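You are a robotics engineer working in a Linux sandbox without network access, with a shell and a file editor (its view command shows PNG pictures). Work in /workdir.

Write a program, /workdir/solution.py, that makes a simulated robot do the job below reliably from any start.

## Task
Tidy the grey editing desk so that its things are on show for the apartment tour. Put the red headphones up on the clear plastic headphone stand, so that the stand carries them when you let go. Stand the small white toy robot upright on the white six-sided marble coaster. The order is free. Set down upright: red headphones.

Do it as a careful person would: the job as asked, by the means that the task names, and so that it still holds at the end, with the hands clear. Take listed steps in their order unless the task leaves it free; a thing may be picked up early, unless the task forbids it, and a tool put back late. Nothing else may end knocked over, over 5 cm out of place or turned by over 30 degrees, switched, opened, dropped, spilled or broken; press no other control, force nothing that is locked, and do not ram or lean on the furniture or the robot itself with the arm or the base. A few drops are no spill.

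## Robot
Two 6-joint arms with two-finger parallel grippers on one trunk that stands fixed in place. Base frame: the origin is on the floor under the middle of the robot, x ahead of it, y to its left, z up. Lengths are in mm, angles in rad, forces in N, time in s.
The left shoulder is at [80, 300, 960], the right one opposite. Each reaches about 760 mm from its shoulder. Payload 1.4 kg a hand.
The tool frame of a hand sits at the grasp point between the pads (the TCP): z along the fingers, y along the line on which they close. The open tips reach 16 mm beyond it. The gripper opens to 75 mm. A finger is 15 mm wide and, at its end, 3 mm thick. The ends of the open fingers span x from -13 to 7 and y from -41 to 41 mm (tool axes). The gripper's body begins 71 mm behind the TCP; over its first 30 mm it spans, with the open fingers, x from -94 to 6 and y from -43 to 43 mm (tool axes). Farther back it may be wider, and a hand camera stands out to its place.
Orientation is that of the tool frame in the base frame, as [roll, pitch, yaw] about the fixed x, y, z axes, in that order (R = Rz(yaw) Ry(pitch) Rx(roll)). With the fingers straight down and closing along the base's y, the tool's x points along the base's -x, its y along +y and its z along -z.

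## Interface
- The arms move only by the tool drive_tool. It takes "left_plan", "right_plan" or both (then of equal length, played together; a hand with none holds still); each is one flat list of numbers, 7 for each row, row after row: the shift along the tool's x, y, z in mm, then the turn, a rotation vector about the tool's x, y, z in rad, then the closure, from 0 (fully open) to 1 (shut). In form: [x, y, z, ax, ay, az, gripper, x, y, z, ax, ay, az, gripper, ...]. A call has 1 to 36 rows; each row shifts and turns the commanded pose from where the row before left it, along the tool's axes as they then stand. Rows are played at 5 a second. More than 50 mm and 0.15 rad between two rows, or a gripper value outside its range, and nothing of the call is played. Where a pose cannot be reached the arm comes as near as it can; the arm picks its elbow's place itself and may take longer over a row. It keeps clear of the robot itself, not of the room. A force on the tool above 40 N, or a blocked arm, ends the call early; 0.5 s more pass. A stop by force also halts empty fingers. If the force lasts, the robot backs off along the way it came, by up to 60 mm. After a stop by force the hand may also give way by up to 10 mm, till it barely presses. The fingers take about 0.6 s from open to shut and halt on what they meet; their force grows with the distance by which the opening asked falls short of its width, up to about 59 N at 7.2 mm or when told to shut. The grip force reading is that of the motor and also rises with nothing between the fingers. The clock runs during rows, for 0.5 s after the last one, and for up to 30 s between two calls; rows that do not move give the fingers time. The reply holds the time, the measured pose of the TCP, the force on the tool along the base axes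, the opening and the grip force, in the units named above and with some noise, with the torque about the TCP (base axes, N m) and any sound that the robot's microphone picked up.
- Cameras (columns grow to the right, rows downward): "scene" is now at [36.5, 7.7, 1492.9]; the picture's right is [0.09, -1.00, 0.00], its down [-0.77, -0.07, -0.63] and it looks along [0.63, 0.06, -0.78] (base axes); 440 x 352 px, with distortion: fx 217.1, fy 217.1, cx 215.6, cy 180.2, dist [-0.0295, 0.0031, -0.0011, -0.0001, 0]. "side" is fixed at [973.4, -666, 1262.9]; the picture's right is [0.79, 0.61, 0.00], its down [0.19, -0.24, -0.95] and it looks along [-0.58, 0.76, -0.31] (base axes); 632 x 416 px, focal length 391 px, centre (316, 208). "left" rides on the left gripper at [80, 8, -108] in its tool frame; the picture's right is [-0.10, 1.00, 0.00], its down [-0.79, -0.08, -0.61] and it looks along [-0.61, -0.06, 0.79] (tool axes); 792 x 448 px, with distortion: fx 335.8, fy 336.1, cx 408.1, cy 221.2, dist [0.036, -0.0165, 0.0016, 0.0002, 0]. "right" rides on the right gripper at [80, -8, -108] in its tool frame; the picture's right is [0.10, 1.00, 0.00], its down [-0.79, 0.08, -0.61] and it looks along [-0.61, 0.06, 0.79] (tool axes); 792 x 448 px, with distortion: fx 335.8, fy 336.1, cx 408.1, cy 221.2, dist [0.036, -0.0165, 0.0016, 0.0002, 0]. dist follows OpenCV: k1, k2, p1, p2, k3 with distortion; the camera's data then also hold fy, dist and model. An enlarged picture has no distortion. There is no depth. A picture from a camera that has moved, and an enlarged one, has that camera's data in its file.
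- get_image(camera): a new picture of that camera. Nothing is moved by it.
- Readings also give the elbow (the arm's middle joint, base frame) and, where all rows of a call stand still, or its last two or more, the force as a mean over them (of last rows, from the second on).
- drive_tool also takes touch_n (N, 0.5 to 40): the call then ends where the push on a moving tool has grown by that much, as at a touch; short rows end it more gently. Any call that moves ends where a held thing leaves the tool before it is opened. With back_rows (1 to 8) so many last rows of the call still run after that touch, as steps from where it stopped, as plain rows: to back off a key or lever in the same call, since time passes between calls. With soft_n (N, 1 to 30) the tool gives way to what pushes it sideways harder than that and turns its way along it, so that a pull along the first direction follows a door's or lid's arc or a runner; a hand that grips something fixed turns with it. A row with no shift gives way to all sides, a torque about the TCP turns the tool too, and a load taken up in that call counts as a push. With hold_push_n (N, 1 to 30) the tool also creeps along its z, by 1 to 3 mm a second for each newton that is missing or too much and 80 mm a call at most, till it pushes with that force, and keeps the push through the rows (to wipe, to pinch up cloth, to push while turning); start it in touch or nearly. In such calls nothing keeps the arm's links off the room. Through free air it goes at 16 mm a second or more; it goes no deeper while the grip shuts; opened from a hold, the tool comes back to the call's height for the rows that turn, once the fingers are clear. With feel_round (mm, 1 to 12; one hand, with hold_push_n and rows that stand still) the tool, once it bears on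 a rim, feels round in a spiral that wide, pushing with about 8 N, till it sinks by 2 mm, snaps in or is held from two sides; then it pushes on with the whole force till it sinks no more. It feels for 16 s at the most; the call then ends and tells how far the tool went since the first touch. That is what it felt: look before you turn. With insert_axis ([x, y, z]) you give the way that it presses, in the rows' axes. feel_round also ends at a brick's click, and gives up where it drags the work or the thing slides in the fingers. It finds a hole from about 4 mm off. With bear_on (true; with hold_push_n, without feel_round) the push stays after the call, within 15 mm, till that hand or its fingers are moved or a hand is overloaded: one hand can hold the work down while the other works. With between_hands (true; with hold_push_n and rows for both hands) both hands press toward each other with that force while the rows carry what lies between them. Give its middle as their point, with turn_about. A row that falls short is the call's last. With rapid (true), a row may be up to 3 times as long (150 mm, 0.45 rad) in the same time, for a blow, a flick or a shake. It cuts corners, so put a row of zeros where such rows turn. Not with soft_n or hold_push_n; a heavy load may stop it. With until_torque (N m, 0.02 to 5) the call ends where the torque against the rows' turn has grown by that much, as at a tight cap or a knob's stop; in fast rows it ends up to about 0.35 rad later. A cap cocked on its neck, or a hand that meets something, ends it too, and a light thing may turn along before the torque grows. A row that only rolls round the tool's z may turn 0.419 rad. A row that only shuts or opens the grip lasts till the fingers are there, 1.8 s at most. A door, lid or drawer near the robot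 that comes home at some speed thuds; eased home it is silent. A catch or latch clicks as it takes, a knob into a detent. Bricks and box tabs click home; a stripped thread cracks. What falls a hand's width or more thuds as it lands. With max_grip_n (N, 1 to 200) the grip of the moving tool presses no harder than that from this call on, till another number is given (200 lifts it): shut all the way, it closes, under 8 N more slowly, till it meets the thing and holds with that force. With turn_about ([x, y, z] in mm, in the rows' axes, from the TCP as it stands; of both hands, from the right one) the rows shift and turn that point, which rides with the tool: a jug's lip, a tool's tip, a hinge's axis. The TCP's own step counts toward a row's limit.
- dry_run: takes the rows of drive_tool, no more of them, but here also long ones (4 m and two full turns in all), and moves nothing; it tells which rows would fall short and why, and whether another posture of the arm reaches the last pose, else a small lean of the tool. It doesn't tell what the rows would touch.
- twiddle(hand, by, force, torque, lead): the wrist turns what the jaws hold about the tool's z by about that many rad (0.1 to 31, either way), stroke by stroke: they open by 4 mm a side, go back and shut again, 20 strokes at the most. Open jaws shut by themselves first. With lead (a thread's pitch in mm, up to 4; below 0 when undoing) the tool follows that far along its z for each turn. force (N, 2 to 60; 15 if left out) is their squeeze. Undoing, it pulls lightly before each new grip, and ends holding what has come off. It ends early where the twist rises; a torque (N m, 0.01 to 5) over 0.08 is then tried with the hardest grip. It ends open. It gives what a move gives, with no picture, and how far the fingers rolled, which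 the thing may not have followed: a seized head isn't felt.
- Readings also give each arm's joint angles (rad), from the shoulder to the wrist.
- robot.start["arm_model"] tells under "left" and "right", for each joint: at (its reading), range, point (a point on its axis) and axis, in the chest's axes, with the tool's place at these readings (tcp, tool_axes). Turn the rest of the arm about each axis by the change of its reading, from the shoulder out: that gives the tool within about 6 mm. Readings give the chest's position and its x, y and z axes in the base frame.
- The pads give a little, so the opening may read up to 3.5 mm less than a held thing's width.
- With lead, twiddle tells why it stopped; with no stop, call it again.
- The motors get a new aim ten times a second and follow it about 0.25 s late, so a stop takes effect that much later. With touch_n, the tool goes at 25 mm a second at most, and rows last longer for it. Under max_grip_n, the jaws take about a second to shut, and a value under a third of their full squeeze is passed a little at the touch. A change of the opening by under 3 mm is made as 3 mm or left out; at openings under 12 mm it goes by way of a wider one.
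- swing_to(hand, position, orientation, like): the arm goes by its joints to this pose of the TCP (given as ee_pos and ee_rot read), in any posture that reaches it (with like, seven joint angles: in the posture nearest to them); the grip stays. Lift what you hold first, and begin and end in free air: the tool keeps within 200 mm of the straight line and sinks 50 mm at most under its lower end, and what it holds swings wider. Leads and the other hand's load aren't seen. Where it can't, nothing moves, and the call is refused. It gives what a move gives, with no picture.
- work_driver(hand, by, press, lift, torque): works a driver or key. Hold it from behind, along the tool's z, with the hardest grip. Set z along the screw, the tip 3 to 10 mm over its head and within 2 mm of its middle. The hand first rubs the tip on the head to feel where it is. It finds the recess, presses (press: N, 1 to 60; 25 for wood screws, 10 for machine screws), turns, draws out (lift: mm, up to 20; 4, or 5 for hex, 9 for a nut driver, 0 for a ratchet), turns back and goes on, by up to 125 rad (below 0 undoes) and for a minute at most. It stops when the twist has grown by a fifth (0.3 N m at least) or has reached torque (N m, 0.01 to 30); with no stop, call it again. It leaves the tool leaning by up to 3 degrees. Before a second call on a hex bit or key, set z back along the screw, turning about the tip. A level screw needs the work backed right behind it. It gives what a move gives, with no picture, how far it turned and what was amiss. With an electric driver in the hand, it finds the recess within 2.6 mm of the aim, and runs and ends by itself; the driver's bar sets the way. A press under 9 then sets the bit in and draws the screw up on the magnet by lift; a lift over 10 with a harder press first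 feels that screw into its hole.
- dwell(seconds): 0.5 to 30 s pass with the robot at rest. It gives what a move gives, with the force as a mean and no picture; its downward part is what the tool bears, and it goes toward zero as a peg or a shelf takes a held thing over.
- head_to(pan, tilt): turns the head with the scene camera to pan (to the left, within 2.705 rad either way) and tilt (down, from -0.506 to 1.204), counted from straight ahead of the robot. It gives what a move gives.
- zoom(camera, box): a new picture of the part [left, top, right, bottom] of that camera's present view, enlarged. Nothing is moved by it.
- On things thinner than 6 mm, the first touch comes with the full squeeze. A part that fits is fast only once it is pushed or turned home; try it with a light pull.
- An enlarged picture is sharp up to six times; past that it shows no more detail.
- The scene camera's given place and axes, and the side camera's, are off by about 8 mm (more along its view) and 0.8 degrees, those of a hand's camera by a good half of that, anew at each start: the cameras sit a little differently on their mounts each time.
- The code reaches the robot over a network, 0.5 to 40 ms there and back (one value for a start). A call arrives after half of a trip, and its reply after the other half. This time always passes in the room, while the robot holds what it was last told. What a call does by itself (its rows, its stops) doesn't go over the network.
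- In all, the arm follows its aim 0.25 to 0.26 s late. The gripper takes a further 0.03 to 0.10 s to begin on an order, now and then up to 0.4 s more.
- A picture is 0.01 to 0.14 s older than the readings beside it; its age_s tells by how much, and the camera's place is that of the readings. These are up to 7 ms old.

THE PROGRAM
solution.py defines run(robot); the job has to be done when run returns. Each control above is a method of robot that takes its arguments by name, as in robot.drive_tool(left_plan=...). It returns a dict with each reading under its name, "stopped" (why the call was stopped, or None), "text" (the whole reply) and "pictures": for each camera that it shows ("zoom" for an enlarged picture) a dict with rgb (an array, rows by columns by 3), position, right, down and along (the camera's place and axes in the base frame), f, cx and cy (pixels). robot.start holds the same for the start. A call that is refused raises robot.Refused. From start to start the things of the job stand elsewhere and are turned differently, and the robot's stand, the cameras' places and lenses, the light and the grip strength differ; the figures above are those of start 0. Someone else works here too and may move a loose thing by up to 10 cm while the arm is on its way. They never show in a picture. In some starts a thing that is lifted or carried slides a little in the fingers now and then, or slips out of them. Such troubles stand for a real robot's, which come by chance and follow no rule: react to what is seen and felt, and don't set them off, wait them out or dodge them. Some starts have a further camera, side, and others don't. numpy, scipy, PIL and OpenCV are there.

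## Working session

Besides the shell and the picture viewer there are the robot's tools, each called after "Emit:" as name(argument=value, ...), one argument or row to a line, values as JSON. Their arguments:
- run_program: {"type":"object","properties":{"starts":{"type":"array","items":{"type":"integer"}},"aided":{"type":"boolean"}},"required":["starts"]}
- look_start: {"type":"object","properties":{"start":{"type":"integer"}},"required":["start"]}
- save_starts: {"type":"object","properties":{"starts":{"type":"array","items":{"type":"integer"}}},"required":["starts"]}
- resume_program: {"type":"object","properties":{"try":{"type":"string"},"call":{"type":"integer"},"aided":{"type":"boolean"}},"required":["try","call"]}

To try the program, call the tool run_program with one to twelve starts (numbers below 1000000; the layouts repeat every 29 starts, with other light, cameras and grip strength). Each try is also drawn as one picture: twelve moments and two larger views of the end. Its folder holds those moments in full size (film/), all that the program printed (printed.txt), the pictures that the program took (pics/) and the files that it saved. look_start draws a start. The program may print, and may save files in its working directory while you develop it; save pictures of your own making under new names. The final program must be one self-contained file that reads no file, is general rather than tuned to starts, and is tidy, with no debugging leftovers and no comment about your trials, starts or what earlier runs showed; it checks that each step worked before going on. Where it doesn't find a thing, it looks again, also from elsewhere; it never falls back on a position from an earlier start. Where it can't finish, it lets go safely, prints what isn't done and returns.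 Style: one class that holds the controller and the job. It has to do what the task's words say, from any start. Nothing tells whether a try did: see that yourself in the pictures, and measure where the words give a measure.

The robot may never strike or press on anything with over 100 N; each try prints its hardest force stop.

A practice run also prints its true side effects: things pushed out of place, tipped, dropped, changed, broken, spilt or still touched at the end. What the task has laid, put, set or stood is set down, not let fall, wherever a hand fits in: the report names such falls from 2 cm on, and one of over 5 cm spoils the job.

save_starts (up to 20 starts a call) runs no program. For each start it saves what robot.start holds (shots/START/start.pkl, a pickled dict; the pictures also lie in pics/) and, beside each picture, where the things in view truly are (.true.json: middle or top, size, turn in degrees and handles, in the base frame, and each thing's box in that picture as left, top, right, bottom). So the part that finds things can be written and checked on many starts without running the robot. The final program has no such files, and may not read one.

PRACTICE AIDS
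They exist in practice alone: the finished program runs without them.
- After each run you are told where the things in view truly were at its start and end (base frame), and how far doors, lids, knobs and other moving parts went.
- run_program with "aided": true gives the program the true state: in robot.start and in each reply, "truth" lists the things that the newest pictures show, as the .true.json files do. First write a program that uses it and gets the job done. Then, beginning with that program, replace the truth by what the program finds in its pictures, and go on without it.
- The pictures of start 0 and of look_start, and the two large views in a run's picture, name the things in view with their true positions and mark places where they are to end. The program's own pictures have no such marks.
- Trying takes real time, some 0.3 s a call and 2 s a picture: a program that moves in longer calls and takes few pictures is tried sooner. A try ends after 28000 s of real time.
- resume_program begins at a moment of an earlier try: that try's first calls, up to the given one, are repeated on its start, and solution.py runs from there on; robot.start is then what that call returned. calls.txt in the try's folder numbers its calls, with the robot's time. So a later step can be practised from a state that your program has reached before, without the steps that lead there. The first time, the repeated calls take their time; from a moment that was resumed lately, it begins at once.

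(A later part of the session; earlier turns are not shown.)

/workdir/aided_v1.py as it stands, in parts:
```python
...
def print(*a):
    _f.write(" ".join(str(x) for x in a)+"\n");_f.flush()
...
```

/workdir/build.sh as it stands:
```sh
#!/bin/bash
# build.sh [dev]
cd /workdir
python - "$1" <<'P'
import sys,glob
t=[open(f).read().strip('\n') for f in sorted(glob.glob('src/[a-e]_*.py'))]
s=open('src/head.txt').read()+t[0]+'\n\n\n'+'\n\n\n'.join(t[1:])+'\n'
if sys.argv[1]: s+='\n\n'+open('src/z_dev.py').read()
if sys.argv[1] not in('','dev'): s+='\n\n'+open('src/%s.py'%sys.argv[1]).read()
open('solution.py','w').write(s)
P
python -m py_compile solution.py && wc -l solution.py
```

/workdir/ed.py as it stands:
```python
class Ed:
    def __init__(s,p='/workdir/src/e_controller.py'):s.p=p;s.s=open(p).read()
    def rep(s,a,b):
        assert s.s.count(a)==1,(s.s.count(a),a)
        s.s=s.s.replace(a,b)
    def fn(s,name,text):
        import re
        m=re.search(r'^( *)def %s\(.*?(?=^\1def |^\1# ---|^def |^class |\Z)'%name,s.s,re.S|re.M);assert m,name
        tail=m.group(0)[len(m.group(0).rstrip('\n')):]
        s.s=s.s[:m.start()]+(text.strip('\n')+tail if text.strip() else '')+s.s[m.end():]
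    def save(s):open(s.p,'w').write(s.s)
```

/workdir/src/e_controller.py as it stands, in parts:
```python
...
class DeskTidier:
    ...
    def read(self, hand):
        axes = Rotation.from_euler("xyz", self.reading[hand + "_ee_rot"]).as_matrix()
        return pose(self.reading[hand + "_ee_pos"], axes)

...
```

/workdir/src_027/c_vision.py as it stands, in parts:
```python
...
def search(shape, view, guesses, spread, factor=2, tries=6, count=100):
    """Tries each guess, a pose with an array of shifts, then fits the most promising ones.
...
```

View /workdir/v/ends029.png

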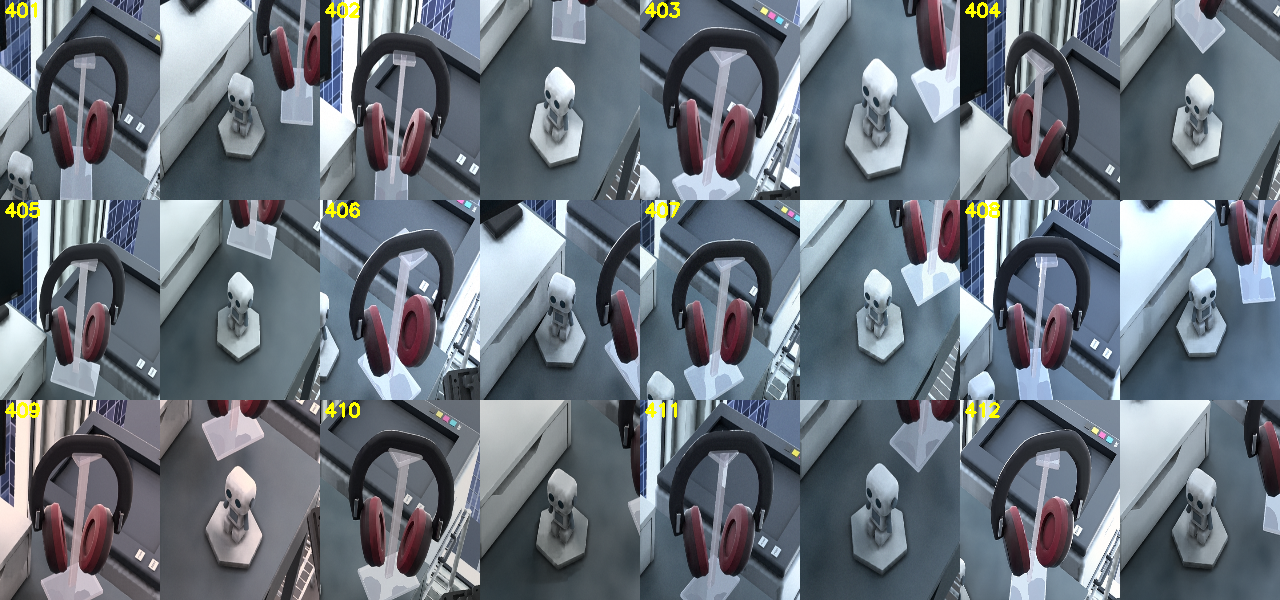

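View /workdir/runs/029_start408/film.png

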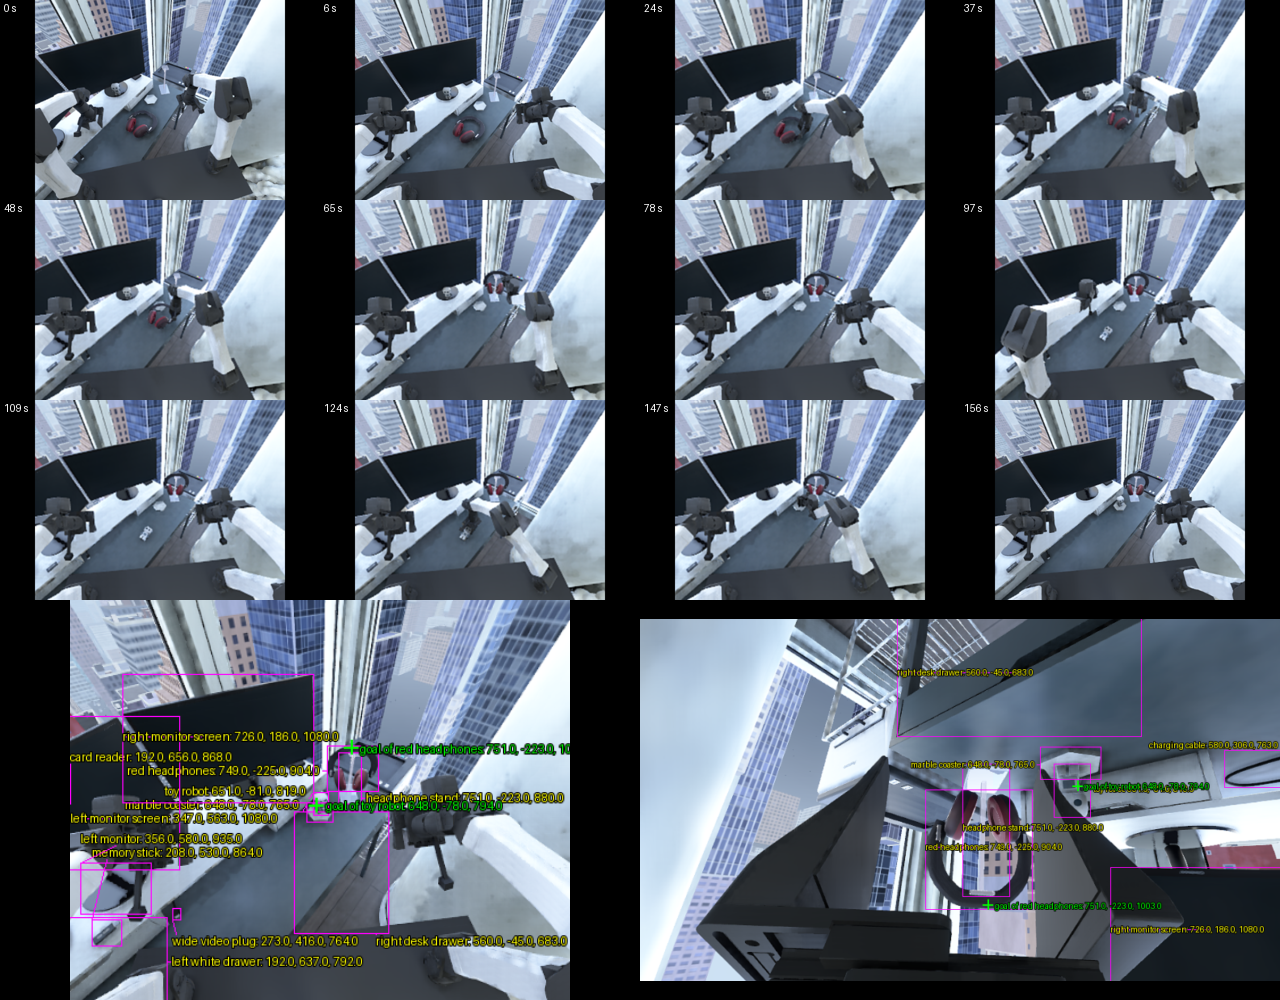

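```bash
cd /workdir && cp -r src src_029 && cat src/c_vision.py
```

```text
# ---------------------------------------------------------------- seeing
# How each look stands out from what lies beside it, in (brightness, redness, blueness):
# the weights of a step of known sign and those of a step of either sign. Where two looks
# meet, the later one in this table decides.
LOOKS = {
    "plain": ((0, 0, 0), (1, 2, 0)),
    "white": ((0, 0, 0), (1, 1, 0)),
    "band": ((-0.2, 1, 0), (0.8, 1.5, 0)),
    "shell": ((0, 2, 0), (0.5, 0, 0)),
    "clear": ((0.3, 4, 0), (0.6, 0, 0)),
    "bright": ((1, 0, 0), (0, 0, 0)),
    "black": ((-1, 0, 0), (0, 0, 0)),
    "slate": ((-0.6, -2, 0), (0.3, 0, 0)),
    "cushion": ((0, 1.5, 0), (0, 0, 0)),
    "recess": ((0, 0, 0), (1, 0, 0)),
}
SIGNED, EITHER = np.array(list(LOOKS.values()), np.float32).transpose(1, 0, 2)
RANK = {look: rank for rank, look in enumerate(LOOKS)}
CONTRAST = 0.08


def as_view(picture):
    """A picture without distortion, in brightness and colour channels, with its camera."""
    rgb, f = picture["rgb"], picture["f"]
    centre = np.array([picture["cx"], picture["cy"]]) - 0.5
    if picture.get("dist") is not None:
        lens = np.array([[f, 0, centre[0]], [0, picture.get("fy", f), centre[1]], [0, 0, 1]])
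        ideal = np.array([[f, 0, centre[0]], [0, f, centre[1]], [0, 0, 1]])
        maps = cv2.initUndistortRectifyMap(lens, np.array(picture["dist"], float), None, ideal,
                                           rgb.shape[1::-1], cv2.CV_32FC1)
        rgb = cv2.remap(rgb, *maps, cv2.INTER_LINEAR, borderMode=cv2.BORDER_REPLICATE)
    r, g, b = cv2.split(np.log(cv2.GaussianBlur(rgb.astype(np.float32), (0, 0), 0.7) + 25))
    axes = np.array([picture[k] for k in ("right", "down", "along")], float).T
    return {"image": cv2.merge([(r + g + b) / 3, r - g, b - g]), "f": f, "centre": centre,
            "camera": pose(picture["position"], Rotation.from_matrix(axes).as_matrix()),
            "open": np.ones(rgb.shape[:2], np.uint8)}


def project(view, T, points):
    q = apply(inverse(view["camera"]) @ T, points)
    return view["centre"] + view["f"] * q[..., :2] / np.maximum(q[..., 2:], 1.0)


def covered(view, shape, T, margin):
    """The view with what this shape may hide left out; the margin is in pixels."""
    mask = view["open"].copy()
    for points, *_ in shape:
        if apply(inverse(view["camera"]) @ T, points)[:, 2].min() > 5:
            hull = cv2.convexHull(project(view, T, points).round().astype(np.int32))
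            cv2.fillConvexPoly(mask, hull, 0)
            cv2.polylines(mask, [hull], True, 0, int(2 * margin + 1))
    return dict(view, open=mask)


def in_sight(view, pixels):
    u, v = np.moveaxis(pixels.round().astype(int), -1, 0)
    rows, columns = view["open"].shape
    inside = (u > 2) & (v > 2) & (u < columns - 3) & (v < rows - 3)
    return inside & (view["open"][v.clip(0, rows - 1), u.clip(0, columns - 1)] > 0)


def first_met(shape, T, view, pixels, boxes):
    """For each pixel the number of the part that its ray meets first, or -1."""
    camera = inverse(T) @ view["camera"]
    rays = np.c_[(pixels - view["centre"]) / view["f"], np.ones(len(pixels))] @ camera[:3, :3].T
    depth, met = np.full(len(rays), np.inf), np.full(len(rays), -1)
    for number, ((_, planes, *_), (low, high)) in enumerate(zip(shape, boxes)):
        near = np.flatnonzero(((pixels >= low) & (pixels <= high)).all(1))
        slope = rays[near] @ planes[:, :3].T + 1e-12
        reach = -(planes[:, :3] @ camera[:3, 3] + planes[:, 3]) / slope
        enter = np.where(slope < 0, reach, 0).max(1)
        hit = (enter < np.where(slope > 0, reach, np.inf).min(1)) & (enter < depth[near])
        depth[near[hit]], met[near[hit]] = enter[hit], number
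    return met


def outline(shape, T, view, count):
    """About so many points on the edges that a shape shows: their places on it, their
    normals in the picture and the ranks of the looks that tell them."""
    sides, boxes, size = [], [], np.array(view["open"].shape[::-1])
    for number, (points, *_) in enumerate(shape):
        pixels = project(view, T, points)
        boxes.append((pixels.min(0), pixels.max(0)))
        a = cv2.convexHull(pixels.astype(np.float32), returnPoints=False)[:, 0]
        b = np.roll(a, -1)
        near = pixels.clip(-0.25 * size, 1.25 * size)
        sides.append(np.c_[points[a], points[b], pixels[b] - pixels[a], np.full(len(a), number), near[b] - near[a]])
    sides = np.concatenate(sides)
    length = np.linalg.norm(sides[:, 9:], axis=1) + 1e-9
    ends = np.cumsum(length)
    along = (np.arange(2 * count) + 0.5) * ends[-1] / (2 * count)
    side = np.searchsorted(ends, along)
    share = ((ends[side] - along) / length[side])[:, None]
    places = share * sides[side, :3] + (1 - share) * sides[side, 3:6]
    normals = sides[side][:, [7, 6]] * (1, -1)
    normals /= np.linalg.norm(normals, axis=1)[:, None] + 1e-9
    pixels = project(view, T, places)
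    probes = np.r_[pixels - 0.3 * normals, pixels + 1.5 * normals]
    inner, outer = first_met(shape, T, view, probes, boxes).reshape(2, -1)
    groups = np.array([p[3] for p in shape] + [None], object)
    ranks = np.array([RANK[p[2]] for p in shape] + [-1])
    shown = (inner == sides[side, 8]) & (groups[inner] != groups[outer])
    normals[ranks[outer] > ranks[inner]] *= -1
    return places[shown], normals[shown], np.maximum(ranks[inner], ranks[outer])[shown]


def strength(step, signed, either):
    return np.maximum(0, (step * signed).sum(-1) + np.sqrt(((step * either) ** 2).sum(-1)))


def edges_across(view, pixels, normals, ranks, reach):
    """The edges met along each normal: how far out they lie and how sure they are."""
    out = np.arange(-reach - 2, reach + 3)
    line = pixels[:, None] + out[:, None] * normals[:, None]
    beside = (normals[:, ::-1] * (1, -1))[:, None]
    profile = sum(cv2.remap(view["image"], (line + k * beside).astype(np.float32), None,
                            cv2.INTER_LINEAR, borderMode=cv2.BORDER_REPLICATE)
                  for k in (-2.4, -1.2, 0, 1.2, 2.4)) / 5
    step = strength(profile[:, :-2] - profile[:, 2:], SIGNED[ranks, None], EITHER[ranks, None])
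    before, peak, after = step[:, :-2], step[:, 1:-1], step[:, 2:]
    is_peak = (peak > before) & (peak >= after) & in_sight(view, line[:, 2:-2])
    fine = 0.5 * (after - before) / np.maximum(2 * peak - before - after, 1e-6)
    sure = peak ** 2 / (peak ** 2 + CONTRAST ** 2) * np.sqrt(peak / (peak.max(1)[:, None] + 1e-6))
    return out[2:-2] + fine * is_peak, sure * is_peak


def leverage(view, T, places, normals):
    """How many pixels each edge point moves along its normal for a small move of the shape."""
    q = apply(inverse(view["camera"]) @ T, places)
    way = np.c_[normals, -(normals * q[:, :2]).sum(1) / q[:, 2]] * view["f"] / q[:, 2:]
    way = way @ view["camera"][:3, :3].T
    return np.c_[way, np.cross(places @ T[:3, :3].T, way)]


def fit(shape, start, view, spread, reach=10, expected=None, count=300):
    """Moves a shape till its edges lie on those of the picture. The spread (x, y, z in mm, then
    degrees about them) tells how far it may be from the expected pose. Gives the pose and the
    share of its edges that are borne out."""
    T, expected = start, start if expected is None else expected
    stiffness = np.diag(1 / np.r_[spread[:3], np.radians(spread[3:])] ** 2)
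    for width in [reach * 0.65 ** k for k in range(12) if reach * 0.65 ** k > 2.2] + [2.0, 2.0]:
        places, normals, ranks = outline(shape, T, view, count)
        pixels = project(view, T, places)
        seen = in_sight(view, pixels)
        if seen.sum() < 15:
            return T, 0.0
        out, sure = edges_across(view, pixels[seen], normals[seen], ranks[seen], int(1.5 * width + 1))
        lever = leverage(view, T, places[seen], normals[seen])
        step, blur = np.zeros(6), 0.6 * width
        for _ in range(5):
            match = sure * np.exp(-0.5 * ((out - (lever @ step)[:, None]) / blur) ** 2)
            total = match.sum(1) + 1e-9
            weight = total / (total + 0.3) / blur ** 2 * 100 / len(places)
            step = np.linalg.solve((lever.T * weight) @ lever + stiffness,
                                   lever.T @ (weight * (match * out).sum(1) / total)
                                   + stiffness @ difference(expected, T))
        T = moved(T, step)
    return T, float(match.max(1).sum() / (seen.sum() + 0.15 * (~seen).sum() + 5))


def reduced(view, factor):
    size = dict(dsize=None, fx=1 / factor, fy=1 / factor)
    return dict(view, image=cv2.resize(view["image"], interpolation=cv2.INTER_AREA, **size),
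                open=cv2.resize(view["open"], interpolation=cv2.INTER_NEAREST, **size),
                f=view["f"] / factor, centre=(view["centre"] + 0.5) / factor - 0.5)


def edge_maps(view, rank):
    """For 16 directions of the normal, how sure each pixel is to lie near such an edge."""
    across, down = (cv2.Sobel(view["image"], cv2.CV_32F, *d) / -4 for d in ((1, 0), (0, 1)))
    ways = ring(0, X[:2], Y[:2]).astype(np.float32)
    step = np.array([strength(c * across + s * down, SIGNED[rank], EITHER[rank]) for c, s in ways])
    sure = step ** 2 / (step ** 2 + 2 * CONTRAST ** 2) * (step > 0.9 * step.max(0))
    near = (cv2.GaussianBlur(cv2.dilate(m, np.ones((3, 3))), (0, 0), 0.8) for m in sure)
    return np.array([np.pad(np.where(view["open"], m - 0.6 * cv2.blur(m, (15, 15)), 0.1), 1)
                     for m in near])


def search(shape, view, guesses, spread, factor=2, tries=6, count=100):
    """Tries each guess, a pose with an array of shifts, then fits the most promising ones.
    Gives the best pose and the share of its edges that are borne out."""
    small, maps, found = reduced(view, factor), {}, []
    to_camera, (rows, columns) = inverse(view["camera"]), small["open"].shape
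    left, top = (small["centre"] + 1.5).astype(np.float32)
    for T, shifts in guesses:
        if not len(shifts):
            continue
        places, normals, ranks = outline(shape, shifted(T, shifts.mean(0)), small, count)
        ways = np.round(np.arctan2(normals[:, 1], normals[:, 0]) * 8 / np.pi).astype(int) % 16
        x, y, z = (apply(to_camera @ T, places).astype(np.float32).T[:, :, None]
                   + (shifts @ to_camera[:3, :3].T).astype(np.float32).T[:, None])
        scale = np.float32(small["f"]) / np.maximum(z, 1)
        u = np.clip(x * scale + left, 0, columns + 1).astype(np.int32)
        v = np.clip(y * scale + top, 0, rows + 1).astype(np.int32)
        cells = (ways[:, None] * (rows + 2) + v) * (columns + 2) + u
        score = np.zeros(len(shifts))
        for rank in np.unique(ranks):
            if rank not in maps:
                maps[rank] = edge_maps(small, rank)
            score += maps[rank].take(cells[ranks == rank]).sum(0) / len(ranks)
        found.append((score.max(), shifted(T, shifts[score.argmax()])))
    found.sort(key=lambda entry: -entry[0])
    fits = [fit(shape, T, view, spread, 3.5 * factor, count=3 * count) for _, T in found[:tries]]
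    return max(fits, key=lambda entry: entry[1], default=(None, 0.0))


def lattice(a, b, radius, step):
    """Shifts over a disc that is spanned by the directions a and b."""
    i, j = np.mgrid[-radius:radius + 1e-6:step, -radius:radius + 1e-6:step].reshape(2, -1, 1)
    return (i * a + j * b)[np.hypot(i, j)[:, 0] <= radius + 0.3 * step]
```

```bash
cd /workdir && for s in 408 410 411; do echo == $s; grep -n -B7 "XX.*slipped" runs/029_start$s/dev.txt | grep -E "drive|XX|-> [0-9]" | cut -c1-190 | tail -8; done
```

```text
== 408
55- 25   -> 30.9
57- 26   drive right 8 t=28 [ 474.1 -172.5  902.3] F [0.3, 0.6, -0.3] gap 0.0 load [478.5 -79.  895.5] yaw 59 tilt 59.5 !!! ['stopped in row 8 (right hand): the held thing left the tool; the
58: 26 XX carry the load slipped out of the fingers
250- 95   -> 20.2
252- 96     drive left 14 t=97 [586.4  93.4 983.5] F [-6.2, 3.4, -1.7] gap 10.0 load [574.2  92.6 942.7] yaw -87 tilt 8.7 !!! ['heard: thud', 'stopped in row 6 (left hand): the held thing le
253: 96   XX come_down the load slipped out of the fingers
254: 96 XX carry the load slipped out of the fingers
== 410
57- 27   -> 4.4
59- 28   drive right 9 t=30 [ 502.7 -111.1  873.1] F [-1.1, -0.4, -0.4] gap 0.0 load [526.4 -17.8 871.8] yaw 48 tilt 74.4 !!! ['stopped in row 7 (right hand): the held thing left the tool; t
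60: 28 XX carry the load slipped out of the fingers
== 411
54- 24   -> 30.3
56- 25   drive right 8 t=27 [ 545.3 -125.4  880.7] F [0.4, 0.1, -0.3] gap 0.0 load [557.5 -31.8 876.6] yaw 47 tilt 73.4 !!! ['stopped in row 5 (right hand): the held thing left the tool; the
57: 25 XX carry the load slipped out of the fingers
```

```bash
cd /workdir && cat > st8.py <<'P'
import glob,re,collections
tot=collections.Counter();sl=collections.Counter()
for d in sorted(glob.glob('runs/0*_start*')):
    n=int(d[5:8])
    if n<12 or n in(26,27,28):continue
    try:D=open(d+'/dev.txt').read().split('\n')
    except FileNotFoundError:continue
    if any('INJECT' in l.upper() for l in D):continue
    seq=[];cur=None;g=None;sw=0
    for l in D:
        m=re.search(r'-> (left|right) (g\d+)',l)
        if m:g=m[2]
        m=re.match(r' *\d+ +pick (\w+)',l)
        if m:cur=[m[1][0],g,'.',0,False];seq.append(cur)
        if cur and ' load ' in l and 'drive' in l:cur[4]=True
        m=re.match(r'^ *\d+ +-> ([\d.]+)$',l)
        if m and cur:cur[3]=max(cur[3],float(m[1]))
        if cur and 'XX' in l and 'slip' in l:cur[2]='S'
    seq=[c for c in seq if c[4]]
    for c in seq:
        k=(c[0],c[1] if c[0]=='h' else '');tot[k]+=1;sl[k]+=c[2]=='S'
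    if any(c[2]=='S' for c in seq):print(d[5:],' '.join('%s%s%s(%d)'%tuple(c[:4]) for c in seq))
print({k:(sl[k],v) for k,v in tot.items()})
P
python st8.py
```

```text
015_start201 hg3.(12) hg0.(23) tg0S(3) hg18.(8) hg18.(13)
015_start203 hg0.(10) tg4S(2)
016_start201 hg3S(12) hg3.(14)
016_start24 hg0S(3) hg3.(0) hg0.(35) hg3.(26)
016_start26 hg0S(11) hg0.(13)
017_start211 hg0.(5) tg0S(0) tg23.(0) tg15.(0) tg4.(4)
021_start1 hg0.(19) tg0S(0) tg25.(0) tg16S(3) tg34S(34) tg7S(3) tg16.(7)
022_start3 hg3.(51) tg4S(2) tg450.(0) tg0.(5)
023_start0 hg0.(8) tg2S(5) tg449.(0) tg4.(9)
023_start10 hg3.(28) tg0S(2) tg453.(0) tg0.(8)
023_start13 hg0.(10) tg0S(1) tg4.(6)
023_start14 hg0.(6) tg2S(1) tg452.(0) tg4.(9)
023_start18 hg0.(17) tg0S(3) tg1185.(0) tg16S(5) tg0.(13)
023_start19 hg3.(12) tg0S(0) tg0.(3)
023_start26 hg0.(11) tg0S(3) tg449.(0) tg0.(8)
023_start5 hg3.(23) tg2S(2) tg0.(4)
023_start8 hg0.(5) tg0S(3) tg456.(0) tg4.(5)
024_start0 hg0S(7) hg0.(7) tg2.(7)
029_start408 hg3S(30) hg3.(21) tg2S(20) tg4.(9)
029_start410 hg0S(4) hg10.(11) tg2.(4)
029_start411 hg3S(30) hg3.(21) tg2.(4)
{('h', 'g0'): (4, 47), ('t', ''): (19, 120), ('h', 'g3'): (3, 49), ('h', 'g18'): (0, 2), ('h', 'g10'): (0, 5)}
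```

```bash
cd /workdir && python - <<'P'
from ed import Ed
e=Ed()
e.rep("            except RuntimeError as setback:","            except (RuntimeError, ValueError) as setback:")
e.save()
P
./build.sh dev
```

```text
1499 solution.py
```

Emit:
run_program(
  starts=[413,414,415,416,417,418,419,420,421,422,423,424],
)

```text
start 413: the program ran to its end; ended at 106 s after 103 calls; force stops 0; side effects: none; picture: runs/030_start413/film.png
truly, at the start (base frame, mm): red headphones middle [425.0, 28.0, 794.0], turned 45.0 degrees; headphone stand middle [734.0, -180.0, 880.0], turned -131.0 degrees; toy robot middle [674.0, 172.0, 917.0], turned -93.0 degrees; marble coaster middle [571.0, -121.0, 765.0], turned -101.0 degrees; video cable middle [390.0, 434.0, 763.0]; wide video plug middle [343.0, 432.0, 764.0], turned 144.0 degrees; wide video plug middle [273.0, 416.0, 764.0], turned -148.0 degrees; left monitor middle [356.0, 580.0, 935.0], turned -26.0 degrees; memory stick middle [208.0, 530.0, 864.0], turned -41.0 degrees; left monitor screen middle [347.0, 563.0, 1080.0], turned to -0.0 degrees (shut -2.0, open 18.0); right desk drawer middle [560.0, -45.0, 683.0], slid to 0.0 (shut 0.0, open 180.0); right monitor middle [744.0, 192.0, 935.0], turned -66.0 degrees; right monitor screen middle [726.0, 186.0, 1080.0], turned to -0.0 degrees (shut -2.0, open 18.0); left white drawer middle [192.0, 637.0, 792.0], slid to 0.0 (shut 0.0, open 180.0); card reader middle [192.0, 656.0, 868.0], turned -57.0 degrees; right white drawer middle [759.0, 70.0, 792.0], slid to 0.0 (shut 0.0, open 180.0)
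truly, at the end (base frame, mm): red headphones middle [726.0, -180.0, 904.0], turned 100.0 degrees; headphone stand middle [734.0, -180.0, 880.0], turned -131.0 degrees; toy robot middle [572.0, -118.0, 819.0], turned -141.0 degrees; marble coaster middle [571.0, -121.0, 765.0], turned -100.0 degrees; wide video plug middle [273.0, 416.0, 764.0], turned -148.0 degrees; wide video plug middle [343.0, 432.0, 764.0], turned 144.0 degrees; video cable middle [390.0, 434.0, 763.0]; left monitor screen middle [347.0, 563.0, 1080.0], turned to -0.0 degrees (shut -2.0, open 18.0); memory stick middle [208.0, 530.0, 864.0], turned -41.0 degrees; left monitor middle [356.0, 580.0, 935.0], turned -26.0 degrees; charging cable middle [580.0, 306.0, 763.0]; card reader middle [192.0, 656.0, 868.0], turned -57.0 degrees; left white drawer middle [192.0, 637.0, 792.0], slid to 0.0 (shut 0.0, open 180.0); right monitor screen middle [726.0, 186.0, 1080.0], turned to -0.1 degrees (shut -2.0, open 18.0); right desk drawer middle [560.0, -45.0, 683.0], slid to 0.0 (shut 0.0, open 180.0)
truly, parts that move: left monitor screen turns from -2 (shut) to 18 (open) degrees: -0 at the start, -0 to -0 on the way, -0 at the end; right desk drawer slides from 0 (shut) to 180 (open) mm: 0 at the start, 0 to 0 on the way, 0 at the end; right monitor screen turns from -2 (shut) to 18 (open) degrees: -0 at the start, -0.1 to -0 on the way, -0.1 at the end; left white drawer slides from 0 (shut) to 180 (open) mm: 0 at the start, 0 to 0 on the way, 0 at the end; right white drawer slides from 0 (shut) to 180 (open) mm: 0 at the start, 0 to 0 on the way, 0 at the end; left monitor power button slides from 0 (shut) to 2 (open) mm: -0 at the start, -0 to -0 on the way, -0 at the end; right monitor power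 button slides from 0 (shut) to 2 (open) mm: -0 at the start, -0 to -0 on the way, -0 at the end; printer print button slides from 0 (shut) to 2 (open) mm: -0 at the start, -0 to -0 on the way, -0 at the end
Done: the headphones on the stand.
Done: the toy on the coaster.
calls 103 cpu 25

start 414: the program ran to its end; ended at 99 s after 103 calls; force stops 0; side effects: none; picture: runs/030_start414/film.png
truly, at the start (base frame, mm): red headphones middle [425.0, 28.0, 794.0], turned 45.0 degrees; headphone stand middle [643.0, -308.0, 880.0], turned -38.0 degrees; toy robot middle [674.0, 172.0, 917.0], turned -93.0 degrees; marble coaster middle [619.0, -76.0, 765.0], turned 152.0 degrees; wide video plug middle [273.0, 416.0, 764.0], turned -148.0 degrees; charging cable middle [580.0, 306.0, 763.0]; left monitor middle [356.0, 580.0, 935.0], turned -26.0 degrees; memory stick middle [208.0, 530.0, 864.0], turned -41.0 degrees; left monitor screen middle [347.0, 563.0, 1080.0], turned to -0.0 degrees (shut -2.0, open 18.0); right desk drawer middle [560.0, -45.0, 683.0], slid to 0.0 (shut 0.0, open 180.0); right monitor middle [744.0, 192.0, 935.0], turned -66.0 degrees; right monitor screen middle [726.0, 186.0, 1080.0], turned to -0.0 degrees (shut -2.0, open 18.0); left white drawer middle [192.0, 637.0, 792.0], slid to 0.0 (shut 0.0, open 180.0); card reader middle [192.0, 656.0, 868.0], turned -57.0 degrees; plug adapter middle [122.0, 631.0, 863.0], turned -20.0 degrees; right white drawer middle [759.0, 70.0, 792.0], slid to 0.0 (shut 0.0, open 180.0)
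truly, at the end (base frame, mm): red headphones middle [643.0, -309.0, 904.0], turned 77.0 degrees; headphone stand middle [643.0, -308.0, 880.0], turned -38.0 degrees; toy robot middle [625.0, -78.0, 819.0], turned -130.0 degrees; marble coaster middle [619.0, -76.0, 765.0], turned 152.0 degrees; wide video plug middle [273.0, 416.0, 764.0], turned -148.0 degrees; left monitor screen middle [347.0, 563.0, 1080.0], turned to -0.0 degrees (shut -2.0, open 18.0); memory stick middle [208.0, 530.0, 864.0], turned -41.0 degrees; left monitor middle [356.0, 580.0, 935.0], turned -26.0 degrees; charging cable middle [580.0, 306.0, 763.0]; card reader middle [192.0, 656.0, 868.0], turned -57.0 degrees; left white drawer middle [192.0, 637.0, 792.0], slid to 0.0 (shut 0.0, open 180.0); plug adapter middle [122.0, 631.0, 863.0], turned -20.0 degrees; right monitor screen middle [726.0, 186.0, 1080.0], turned to -0.1 degrees (shut -2.0, open 18.0); right desk drawer middle [560.0, -45.0, 683.0], slid to 0.0 (shut 0.0, open 180.0); right monitor middle [744.0, 192.0, 935.0], turned -66.0 degrees
truly, parts that move: left monitor screen turns from -2 (shut) to 18 (open) degrees: -0 at the start, -0 to -0 on the way, -0 at the end; right desk drawer slides from 0 (shut) to 180 (open) mm: 0 at the start, 0 to 0 on the way, 0 at the end; right monitor screen turns from -2 (shut) to 18 (open) degrees: -0 at the start, -0.1 to -0 on the way, -0.1 at the end; left white drawer slides from 0 (shut) to 180 (open) mm: 0 at the start, 0 to 0 on the way, 0 at the end; right white drawer slides from 0 (shut) to 180 (open) mm: 0 at the start, 0 to 0 on the way, 0 at the end; left monitor power button slides from 0 (shut) to 2 (open) mm: -0 at the start, -0 to -0 on the way, -0 at the end;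 right monitor power button slides from 0 (shut) to 2 (open) mm: -0 at the start, -0 to -0 on the way, -0 at the end; printer print button slides from 0 (shut) to 2 (open) mm: -0 at the start, -0 to -0 on the way, -0 at the end
Done: the headphones on the stand.
Done: the toy on the coaster.
calls 103 cpu 19

start 415: the program ran to its end; ended at 101 s after 100 calls; force stops 0; side effects: none; picture: runs/030_start415/film.png
truly, at the start (base frame, mm): red headphones middle [425.0, 28.0, 794.0], turned 45.0 degrees; headphone stand middle [721.0, -250.0, 880.0], turned 62.0 degrees; toy robot middle [674.0, 172.0, 917.0], turned -93.0 degrees; marble coaster middle [584.0, -122.0, 765.0], turned 136.0 degrees; wide video plug middle [273.0, 416.0, 764.0], turned -148.0 degrees; left monitor power button middle [562.0, 442.0, 936.0], slid to -0.0 (shut 0.0, open 2.0); left monitor middle [356.0, 580.0, 935.0], turned -26.0 degrees; memory stick middle [208.0, 530.0, 864.0], turned -41.0 degrees; left monitor screen middle [347.0, 563.0, 1080.0], turned to -0.0 degrees (shut -2.0, open 18.0); right desk drawer middle [560.0, -45.0, 683.0], slid to 0.0 (shut 0.0, open 180.0); right monitor middle [744.0, 192.0, 935.0], turned -66.0 degrees; right monitor screen middle [726.0, 186.0, 1080.0], turned to -0.0 degrees (shut -2.0, open 18.0); left white drawer middle [192.0, 637.0, 792.0], slid to 0.0 (shut 0.0, open 180.0); card reader middle [192.0, 656.0, 868.0], turned -57.0 degrees; right white drawer middle [759.0, 70.0, 792.0], slid to 0.0 (shut 0.0, open 180.0)
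truly, at the end (base frame, mm): red headphones middle [721.0, -250.0, 904.0], turned 95.0 degrees; headphone stand middle [721.0, -250.0, 880.0], turned 62.0 degrees; toy robot middle [589.0, -126.0, 819.0], turned -138.0 degrees; marble coaster middle [584.0, -122.0, 765.0], turned 136.0 degrees; wide video plug middle [273.0, 416.0, 764.0], turned -148.0 degrees; video cable middle [390.0, 434.0, 763.0]; left monitor screen middle [347.0, 563.0, 1080.0], turned to -0.0 degrees (shut -2.0, open 18.0); memory stick middle [208.0, 530.0, 864.0], turned -41.0 degrees; left monitor middle [356.0, 580.0, 935.0], turned -26.0 degrees; charging cable middle [580.0, 306.0, 763.0]; card reader middle [192.0, 656.0, 868.0], turned -57.0 degrees; left white drawer middle [192.0, 637.0, 792.0], slid to 0.0 (shut 0.0, open 180.0); right monitor screen middle [726.0, 186.0, 1080.0], turned to -0.1 degrees (shut -2.0, open 18.0); right desk drawer middle [560.0, -45.0, 683.0], slid to 0.0 (shut 0.0, open 180.0)
truly, parts that move: left monitor power button slides from 0 (shut) to 2 (open) mm: -0 at the start, -0 to -0 on the way, -0 at the end; left monitor screen turns from -2 (shut) to 18 (open) degrees: -0 at the start, -0 to -0 on the way, -0 at the end; right desk drawer slides from 0 (shut) to 180 (open) mm: 0 at the start, 0 to 0 on the way, 0 at the end; right monitor screen turns from -2 (shut) to 18 (open) degrees: -0 at the start, -0.1 to -0 on the way, -0.1 at the end; left white drawer slides from 0 (shut) to 180 (open) mm: 0 at the start, 0 to 0 on the way, 0 at the end; right white drawer slides from 0 (shut) to 180 (open) mm: 0 at the start, 0 to 0 on the way, 0 at the end; right monitor power button slides from 0 (shut) to 2 (open) mm: -0 at the start, -0 to -0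 on the way, -0 at the end; printer print button slides from 0 (shut) to 2 (open) mm: -0 at the start, -0 to -0 on the way, -0 at the end
Done: the headphones on the stand.
Done: the toy on the coaster.
calls 100 cpu 24

start 416: the program ran to its end; ended at 100 s after 97 calls; force stops 0; side effects: none; picture: runs/030_start416/film.png
truly, at the start (base frame, mm): red headphones middle [425.0, 28.0, 794.0], turned 45.0 degrees; headphone stand middle [740.0, -257.0, 880.0], turned -121.0 degrees; toy robot middle [674.0, 172.0, 917.0], turned -93.0 degrees; marble coaster middle [536.0, -134.0, 765.0], turned 176.0 degrees; wide video plug middle [273.0, 416.0, 764.0], turned -148.0 degrees; left monitor middle [356.0, 580.0, 935.0], turned -26.0 degrees; memory stick middle [208.0, 530.0, 864.0], turned -41.0 degrees; left monitor screen middle [347.0, 563.0, 1080.0], turned to -0.0 degrees (shut -2.0, open 18.0); right desk drawer middle [560.0, -45.0, 683.0], slid to 0.0 (shut 0.0, open 180.0); right monitor middle [744.0, 192.0, 935.0], turned -66.0 degrees; right monitor screen middle [726.0, 186.0, 1080.0], turned to -0.0 degrees (shut -2.0, open 18.0); left white drawer middle [192.0, 637.0, 792.0], slid to 0.0 (shut 0.0, open 180.0); card reader middle [192.0, 656.0, 868.0], turned -57.0 degrees; plug adapter middle [122.0, 631.0, 863.0], turned -20.0 degrees; right white drawer middle [759.0, 70.0, 792.0], slid to 0.0 (shut 0.0, open 180.0)
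truly, at the end (base frame, mm): red headphones middle [738.0, -259.0, 906.0], turned 86.0 degrees; headphone stand middle [740.0, -257.0, 880.0], turned -121.0 degrees; toy robot middle [539.0, -137.0, 819.0], turned -141.0 degrees; marble coaster middle [536.0, -134.0, 765.0], turned 176.0 degrees; wide video plug middle [273.0, 416.0, 764.0], turned -148.0 degrees; left monitor screen middle [347.0, 563.0, 1080.0], turned to -0.0 degrees (shut -2.0, open 18.0); memory stick middle [208.0, 530.0, 864.0], turned -41.0 degrees; left monitor middle [356.0, 580.0, 935.0], turned -26.0 degrees; charging cable middle [580.0, 306.0, 763.0]; card reader middle [192.0, 656.0, 868.0], turned -57.0 degrees; left white drawer middle [192.0, 637.0, 792.0], slid to 0.0 (shut 0.0, open 180.0); right monitor screen middle [726.0, 186.0, 1080.0], turned to -0.1 degrees (shut -2.0, open 18.0); right desk drawer middle [560.0, -45.0, 683.0], slid to 0.0 (shut 0.0, open 180.0)
truly, parts that move: left monitor screen turns from -2 (shut) to 18 (open) degrees: -0 at the start, -0 to -0 on the way, -0 at the end; right desk drawer slides from 0 (shut) to 180 (open) mm: 0 at the start, 0 to 0 on the way, 0 at the end; right monitor screen turns from -2 (shut) to 18 (open) degrees: -0 at the start, -0.1 to -0 on the way, -0.1 at the end; left white drawer slides from 0 (shut) to 180 (open) mm: 0 at the start, 0 to 0 on the way, 0 at the end; right white drawer slides from 0 (shut) to 180 (open) mm: 0 at the start, 0 to 0 on the way, 0 at the end; left monitor power button slides from 0 (shut) to 2 (open) mm: -0 at the start, -0 to -0 on the way, -0 at the end; right monitor power button slides from 0 (shut) to 2 (open) mm: -0 at the start, -0 to -0 on the way, -0 at the end; printer print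 button slides from 0 (shut) to 2 (open) mm: -0 at the start, -0 to -0 on the way, -0 at the end
Done: the headphones on the stand.
Done: the toy on the coaster.
calls 97 cpu 24

start 417: the program ran to its end; ended at 96 s after 98 calls; force stops 0; side effects: none; picture: runs/030_start417/film.png
truly, at the start (base frame, mm): red headphones middle [460.0, 63.0, 794.0], turned 45.0 degrees; headphone stand middle [744.0, -250.0, 880.0], turned 101.0 degrees; toy robot middle [709.0, 207.0, 917.0], turned -93.0 degrees; marble coaster middle [619.0, -107.0, 765.0], turned -34.0 degrees; power adapter middle [507.0, 384.0, 771.0], turned 125.0 degrees; wide video plug middle [378.0, 467.0, 764.0], turned 144.0 degrees; video cable middle [426.0, 469.0, 763.0]; wide video plug middle [308.0, 451.0, 764.0], turned -148.0 degrees; charging cable middle [616.0, 341.0, 763.0]; memory stick middle [244.0, 565.0, 864.0], turned -41.0 degrees; left monitor middle [392.0, 615.0, 935.0], turned -26.0 degrees; left monitor screen middle [383.0, 599.0, 1080.0], turned to -0.0 degrees (shut -2.0, open 18.0); left desk drawer middle [139.0, 447.0, 683.0], slid to 0.0 (shut 0.0, open 300.0); right monitor middle [779.0, 228.0, 935.0], turned -66.0 degrees; right desk drawer middle [595.0, -9.0, 683.0], slid to 0.0 (shut 0.0, open 180.0); left white drawer middle [228.0, 672.0, 792.0], slid to 0.0 (shut 0.0, open 180.0)
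truly, at the end (base frame, mm): red headphones middle [744.0, -249.0, 905.0], turned 80.0 degrees; headphone stand middle [744.0, -250.0, 880.0], turned 101.0 degrees; toy robot middle [618.0, -109.0, 819.0], turned -140.0 degrees; marble coaster middle [619.0, -107.0, 765.0], turned -34.0 degrees; wide video plug middle [308.0, 451.0, 764.0], turned -148.0 degrees; wide video plug middle [378.0, 467.0, 764.0], turned 144.0 degrees; video cable middle [426.0, 469.0, 763.0]; memory stick middle [244.0, 565.0, 864.0], turned -41.0 degrees; power adapter middle [507.0, 384.0, 771.0], turned 125.0 degrees; left monitor screen middle [383.0, 599.0, 1080.0], turned to -0.0 degrees (shut -2.0, open 18.0); left monitor middle [392.0, 615.0, 935.0], turned -26.0 degrees; charging cable middle [616.0, 341.0, 763.0]; left desk drawer middle [139.0, 447.0, 683.0], slid to 0.0 (shut 0.0, open 300.0); card reader middle [228.0, 692.0, 868.0], turned -57.0 degrees; left white drawer middle [228.0, 672.0, 792.0], slid to 0.0 (shut 0.0, open 180.0)
truly, parts that move: left monitor screen turns from -2 (shut) to 18 (open) degrees: -0 at the start, -0 to -0 on the way, -0 at the end; left desk drawer slides from 0 (shut) to 300 (open) mm: 0 at the start, 0 to 0 on the way, 0 at the end; right desk drawer slides from 0 (shut) to 180 (open) mm: 0 at the start, 0 to 0 on the way, 0 at the end; left white drawer slides from 0 (shut) to 180 (open) mm: 0 at the start, 0 to 0 on the way, 0 at the end; left monitor power button slides from 0 (shut) to 2 (open) mm: -0 at the start, -0 to -0 on the way, -0 at the end; right white drawer slides from 0 (shut) to 180 (open) mm: 0 at the start, 0 to 0 on the way, 0 at the end; right monitor power button slides from 0 (shut) to 2 (open) mm: -0 at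 the start, -0 to -0 on the way, -0 at the end; printer print button slides from 0 (shut) to 2 (open) mm: -0 at the start, -0 to -0 on the way, -0 at the end
Done: the headphones on the stand.
Done: the toy on the coaster.
calls 98 cpu 18

start 418: the program ran to its end; ended at 94 s after 97 calls; force stops 0; side effects: none; picture: runs/030_start418/film.png
truly, at the start (base frame, mm): red headphones middle [425.0, 28.0, 794.0], turned 45.0 degrees; headphone stand middle [757.0, -217.0, 880.0], turned -36.0 degrees; toy robot middle [674.0, 172.0, 917.0], turned -93.0 degrees; marble coaster middle [571.0, -125.0, 765.0], turned -7.0 degrees; wide video plug middle [273.0, 416.0, 764.0], turned -148.0 degrees; left monitor middle [356.0, 580.0, 935.0], turned -26.0 degrees; memory stick middle [208.0, 530.0, 864.0], turned -41.0 degrees; left monitor screen middle [347.0, 563.0, 1080.0], turned to -0.0 degrees (shut -2.0, open 18.0); right desk drawer middle [560.0, -45.0, 683.0], slid to 0.0 (shut 0.0, open 180.0); right monitor middle [744.0, 192.0, 935.0], turned -66.0 degrees; right monitor screen middle [726.0, 186.0, 1080.0], turned to -0.0 degrees (shut -2.0, open 18.0); left white drawer middle [192.0, 637.0, 792.0], slid to 0.0 (shut 0.0, open 180.0); card reader middle [192.0, 656.0, 868.0], turned -57.0 degrees; printer power button middle [794.0, -391.0, 777.0], slid to -0.0 (shut 0.0, open 2.0); right white drawer middle [759.0, 70.0, 792.0], slid to 0.0 (shut 0.0, open 180.0)
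truly, at the end (base frame, mm): red headphones middle [757.0, -217.0, 904.0], turned 77.0 degrees; headphone stand middle [757.0, -217.0, 880.0], turned -36.0 degrees; toy robot middle [581.0, -128.0, 819.0], turned -142.0 degrees; marble coaster middle [571.0, -125.0, 765.0], turned -7.0 degrees; wide video plug middle [273.0, 416.0, 764.0], turned -148.0 degrees; video cable middle [390.0, 434.0, 763.0]; left monitor screen middle [347.0, 563.0, 1080.0], turned to -0.0 degrees (shut -2.0, open 18.0); memory stick middle [208.0, 530.0, 864.0], turned -41.0 degrees; left monitor middle [356.0, 580.0, 935.0], turned -26.0 degrees; charging cable middle [580.0, 306.0, 763.0]; card reader middle [192.0, 656.0, 868.0], turned -57.0 degrees; left white drawer middle [192.0, 637.0, 792.0], slid to 0.0 (shut 0.0, open 180.0); right monitor screen middle [726.0, 186.0, 1080.0], turned to -0.1 degrees (shut -2.0, open 18.0); right desk drawer middle [560.0, -45.0, 683.0], slid to 0.0 (shut 0.0, open 180.0); right monitor middle [744.0, 192.0, 935.0], turned -66.0 degrees
truly, parts that move: left monitor screen turns from -2 (shut) to 18 (open) degrees: -0 at the start, -0 to -0 on the way, -0 at the end; right desk drawer slides from 0 (shut) to 180 (open) mm: 0 at the start, 0 to 0 on the way, 0 at the end; right monitor screen turns from -2 (shut) to 18 (open) degrees: -0 at the start, -0.1 to -0 on the way, -0.1 at the end; left white drawer slides from 0 (shut) to 180 (open) mm: 0 at the start, 0 to 0 on the way, 0 at the end; printer power button slides from 0 (shut) to 2 (open) mm: -0 at the start, -0 to -0 on the way, -0 at the end; right white drawer slides from 0 (shut) to 180 (open) mm: 0 at the start, 0 to 0 on the way, 0 at the end; left monitor power button slides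 from 0 (shut) to 2 (open) mm: -0 at the start, -0 to -0 on the way, -0 at the end; right monitor power button slides from 0 (shut) to 2 (open) mm: -0 at the start, -0 to -0 on the way, -0 at the end
Done: the headphones on the stand.
Done: the toy on the coaster.
calls 97 cpu 18

start 419: the program ran to its end; ended at 98 s after 97 calls; force stops 0; side effects: none; picture: runs/030_start419/film.png
truly, at the start (base frame, mm): red headphones middle [425.0, 28.0, 794.0], turned 45.0 degrees; headphone stand middle [711.0, -250.0, 880.0], turned 104.0 degrees; toy robot middle [674.0, 172.0, 917.0], turned -93.0 degrees; marble coaster middle [624.0, -105.0, 765.0], turned 52.0 degrees; video cable middle [390.0, 434.0, 763.0]; wide video plug middle [273.0, 416.0, 764.0], turned -148.0 degrees; left monitor middle [356.0, 580.0, 935.0], turned -26.0 degrees; memory stick middle [208.0, 530.0, 864.0], turned -41.0 degrees; left monitor screen middle [347.0, 563.0, 1080.0], turned to -0.0 degrees (shut -2.0, open 18.0); right desk drawer middle [560.0, -45.0, 683.0], slid to 0.0 (shut 0.0, open 180.0); right monitor middle [744.0, 192.0, 935.0], turned -66.0 degrees; left desk drawer middle [104.0, 411.0, 683.0], slid to 0.0 (shut 0.0, open 300.0); right monitor screen middle [726.0, 186.0, 1080.0], turned to -0.0 degrees (shut -2.0, open 18.0); left white drawer middle [192.0, 637.0, 792.0], slid to 0.0 (shut 0.0, open 180.0); card reader middle [192.0, 656.0, 868.0], turned -57.0 degrees; printer power button middle [794.0, -391.0, 777.0], slid to -0.0 (shut 0.0, open 2.0)
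truly, at the end (base frame, mm): red headphones middle [710.0, -250.0, 906.0], turned 86.0 degrees; headphone stand middle [711.0, -250.0, 880.0], turned 104.0 degrees; toy robot middle [629.0, -103.0, 819.0], turned -133.0 degrees; marble coaster middle [624.0, -105.0, 765.0], turned 52.0 degrees; wide video plug middle [273.0, 416.0, 764.0], turned -148.0 degrees; video cable middle [390.0, 434.0, 763.0]; memory stick middle [208.0, 530.0, 864.0], turned -41.0 degrees; left monitor screen middle [347.0, 563.0, 1080.0], turned to -0.0 degrees (shut -2.0, open 18.0); left monitor middle [356.0, 580.0, 935.0], turned -26.0 degrees; charging cable middle [580.0, 306.0, 763.0]; card reader middle [192.0, 656.0, 868.0], turned -57.0 degrees; left desk drawer middle [104.0, 411.0, 683.0], slid to 0.0 (shut 0.0, open 300.0); left white drawer middle [192.0, 637.0, 792.0], slid to 0.0 (shut 0.0, open 180.0); right monitor screen middle [726.0, 186.0, 1080.0], turned to -0.1 degrees (shut -2.0, open 18.0); right desk drawer middle [560.0, -45.0, 683.0], slid to 0.0 (shut 0.0, open 180.0); right monitor middle [744.0, 192.0, 935.0], turned -66.0 degrees
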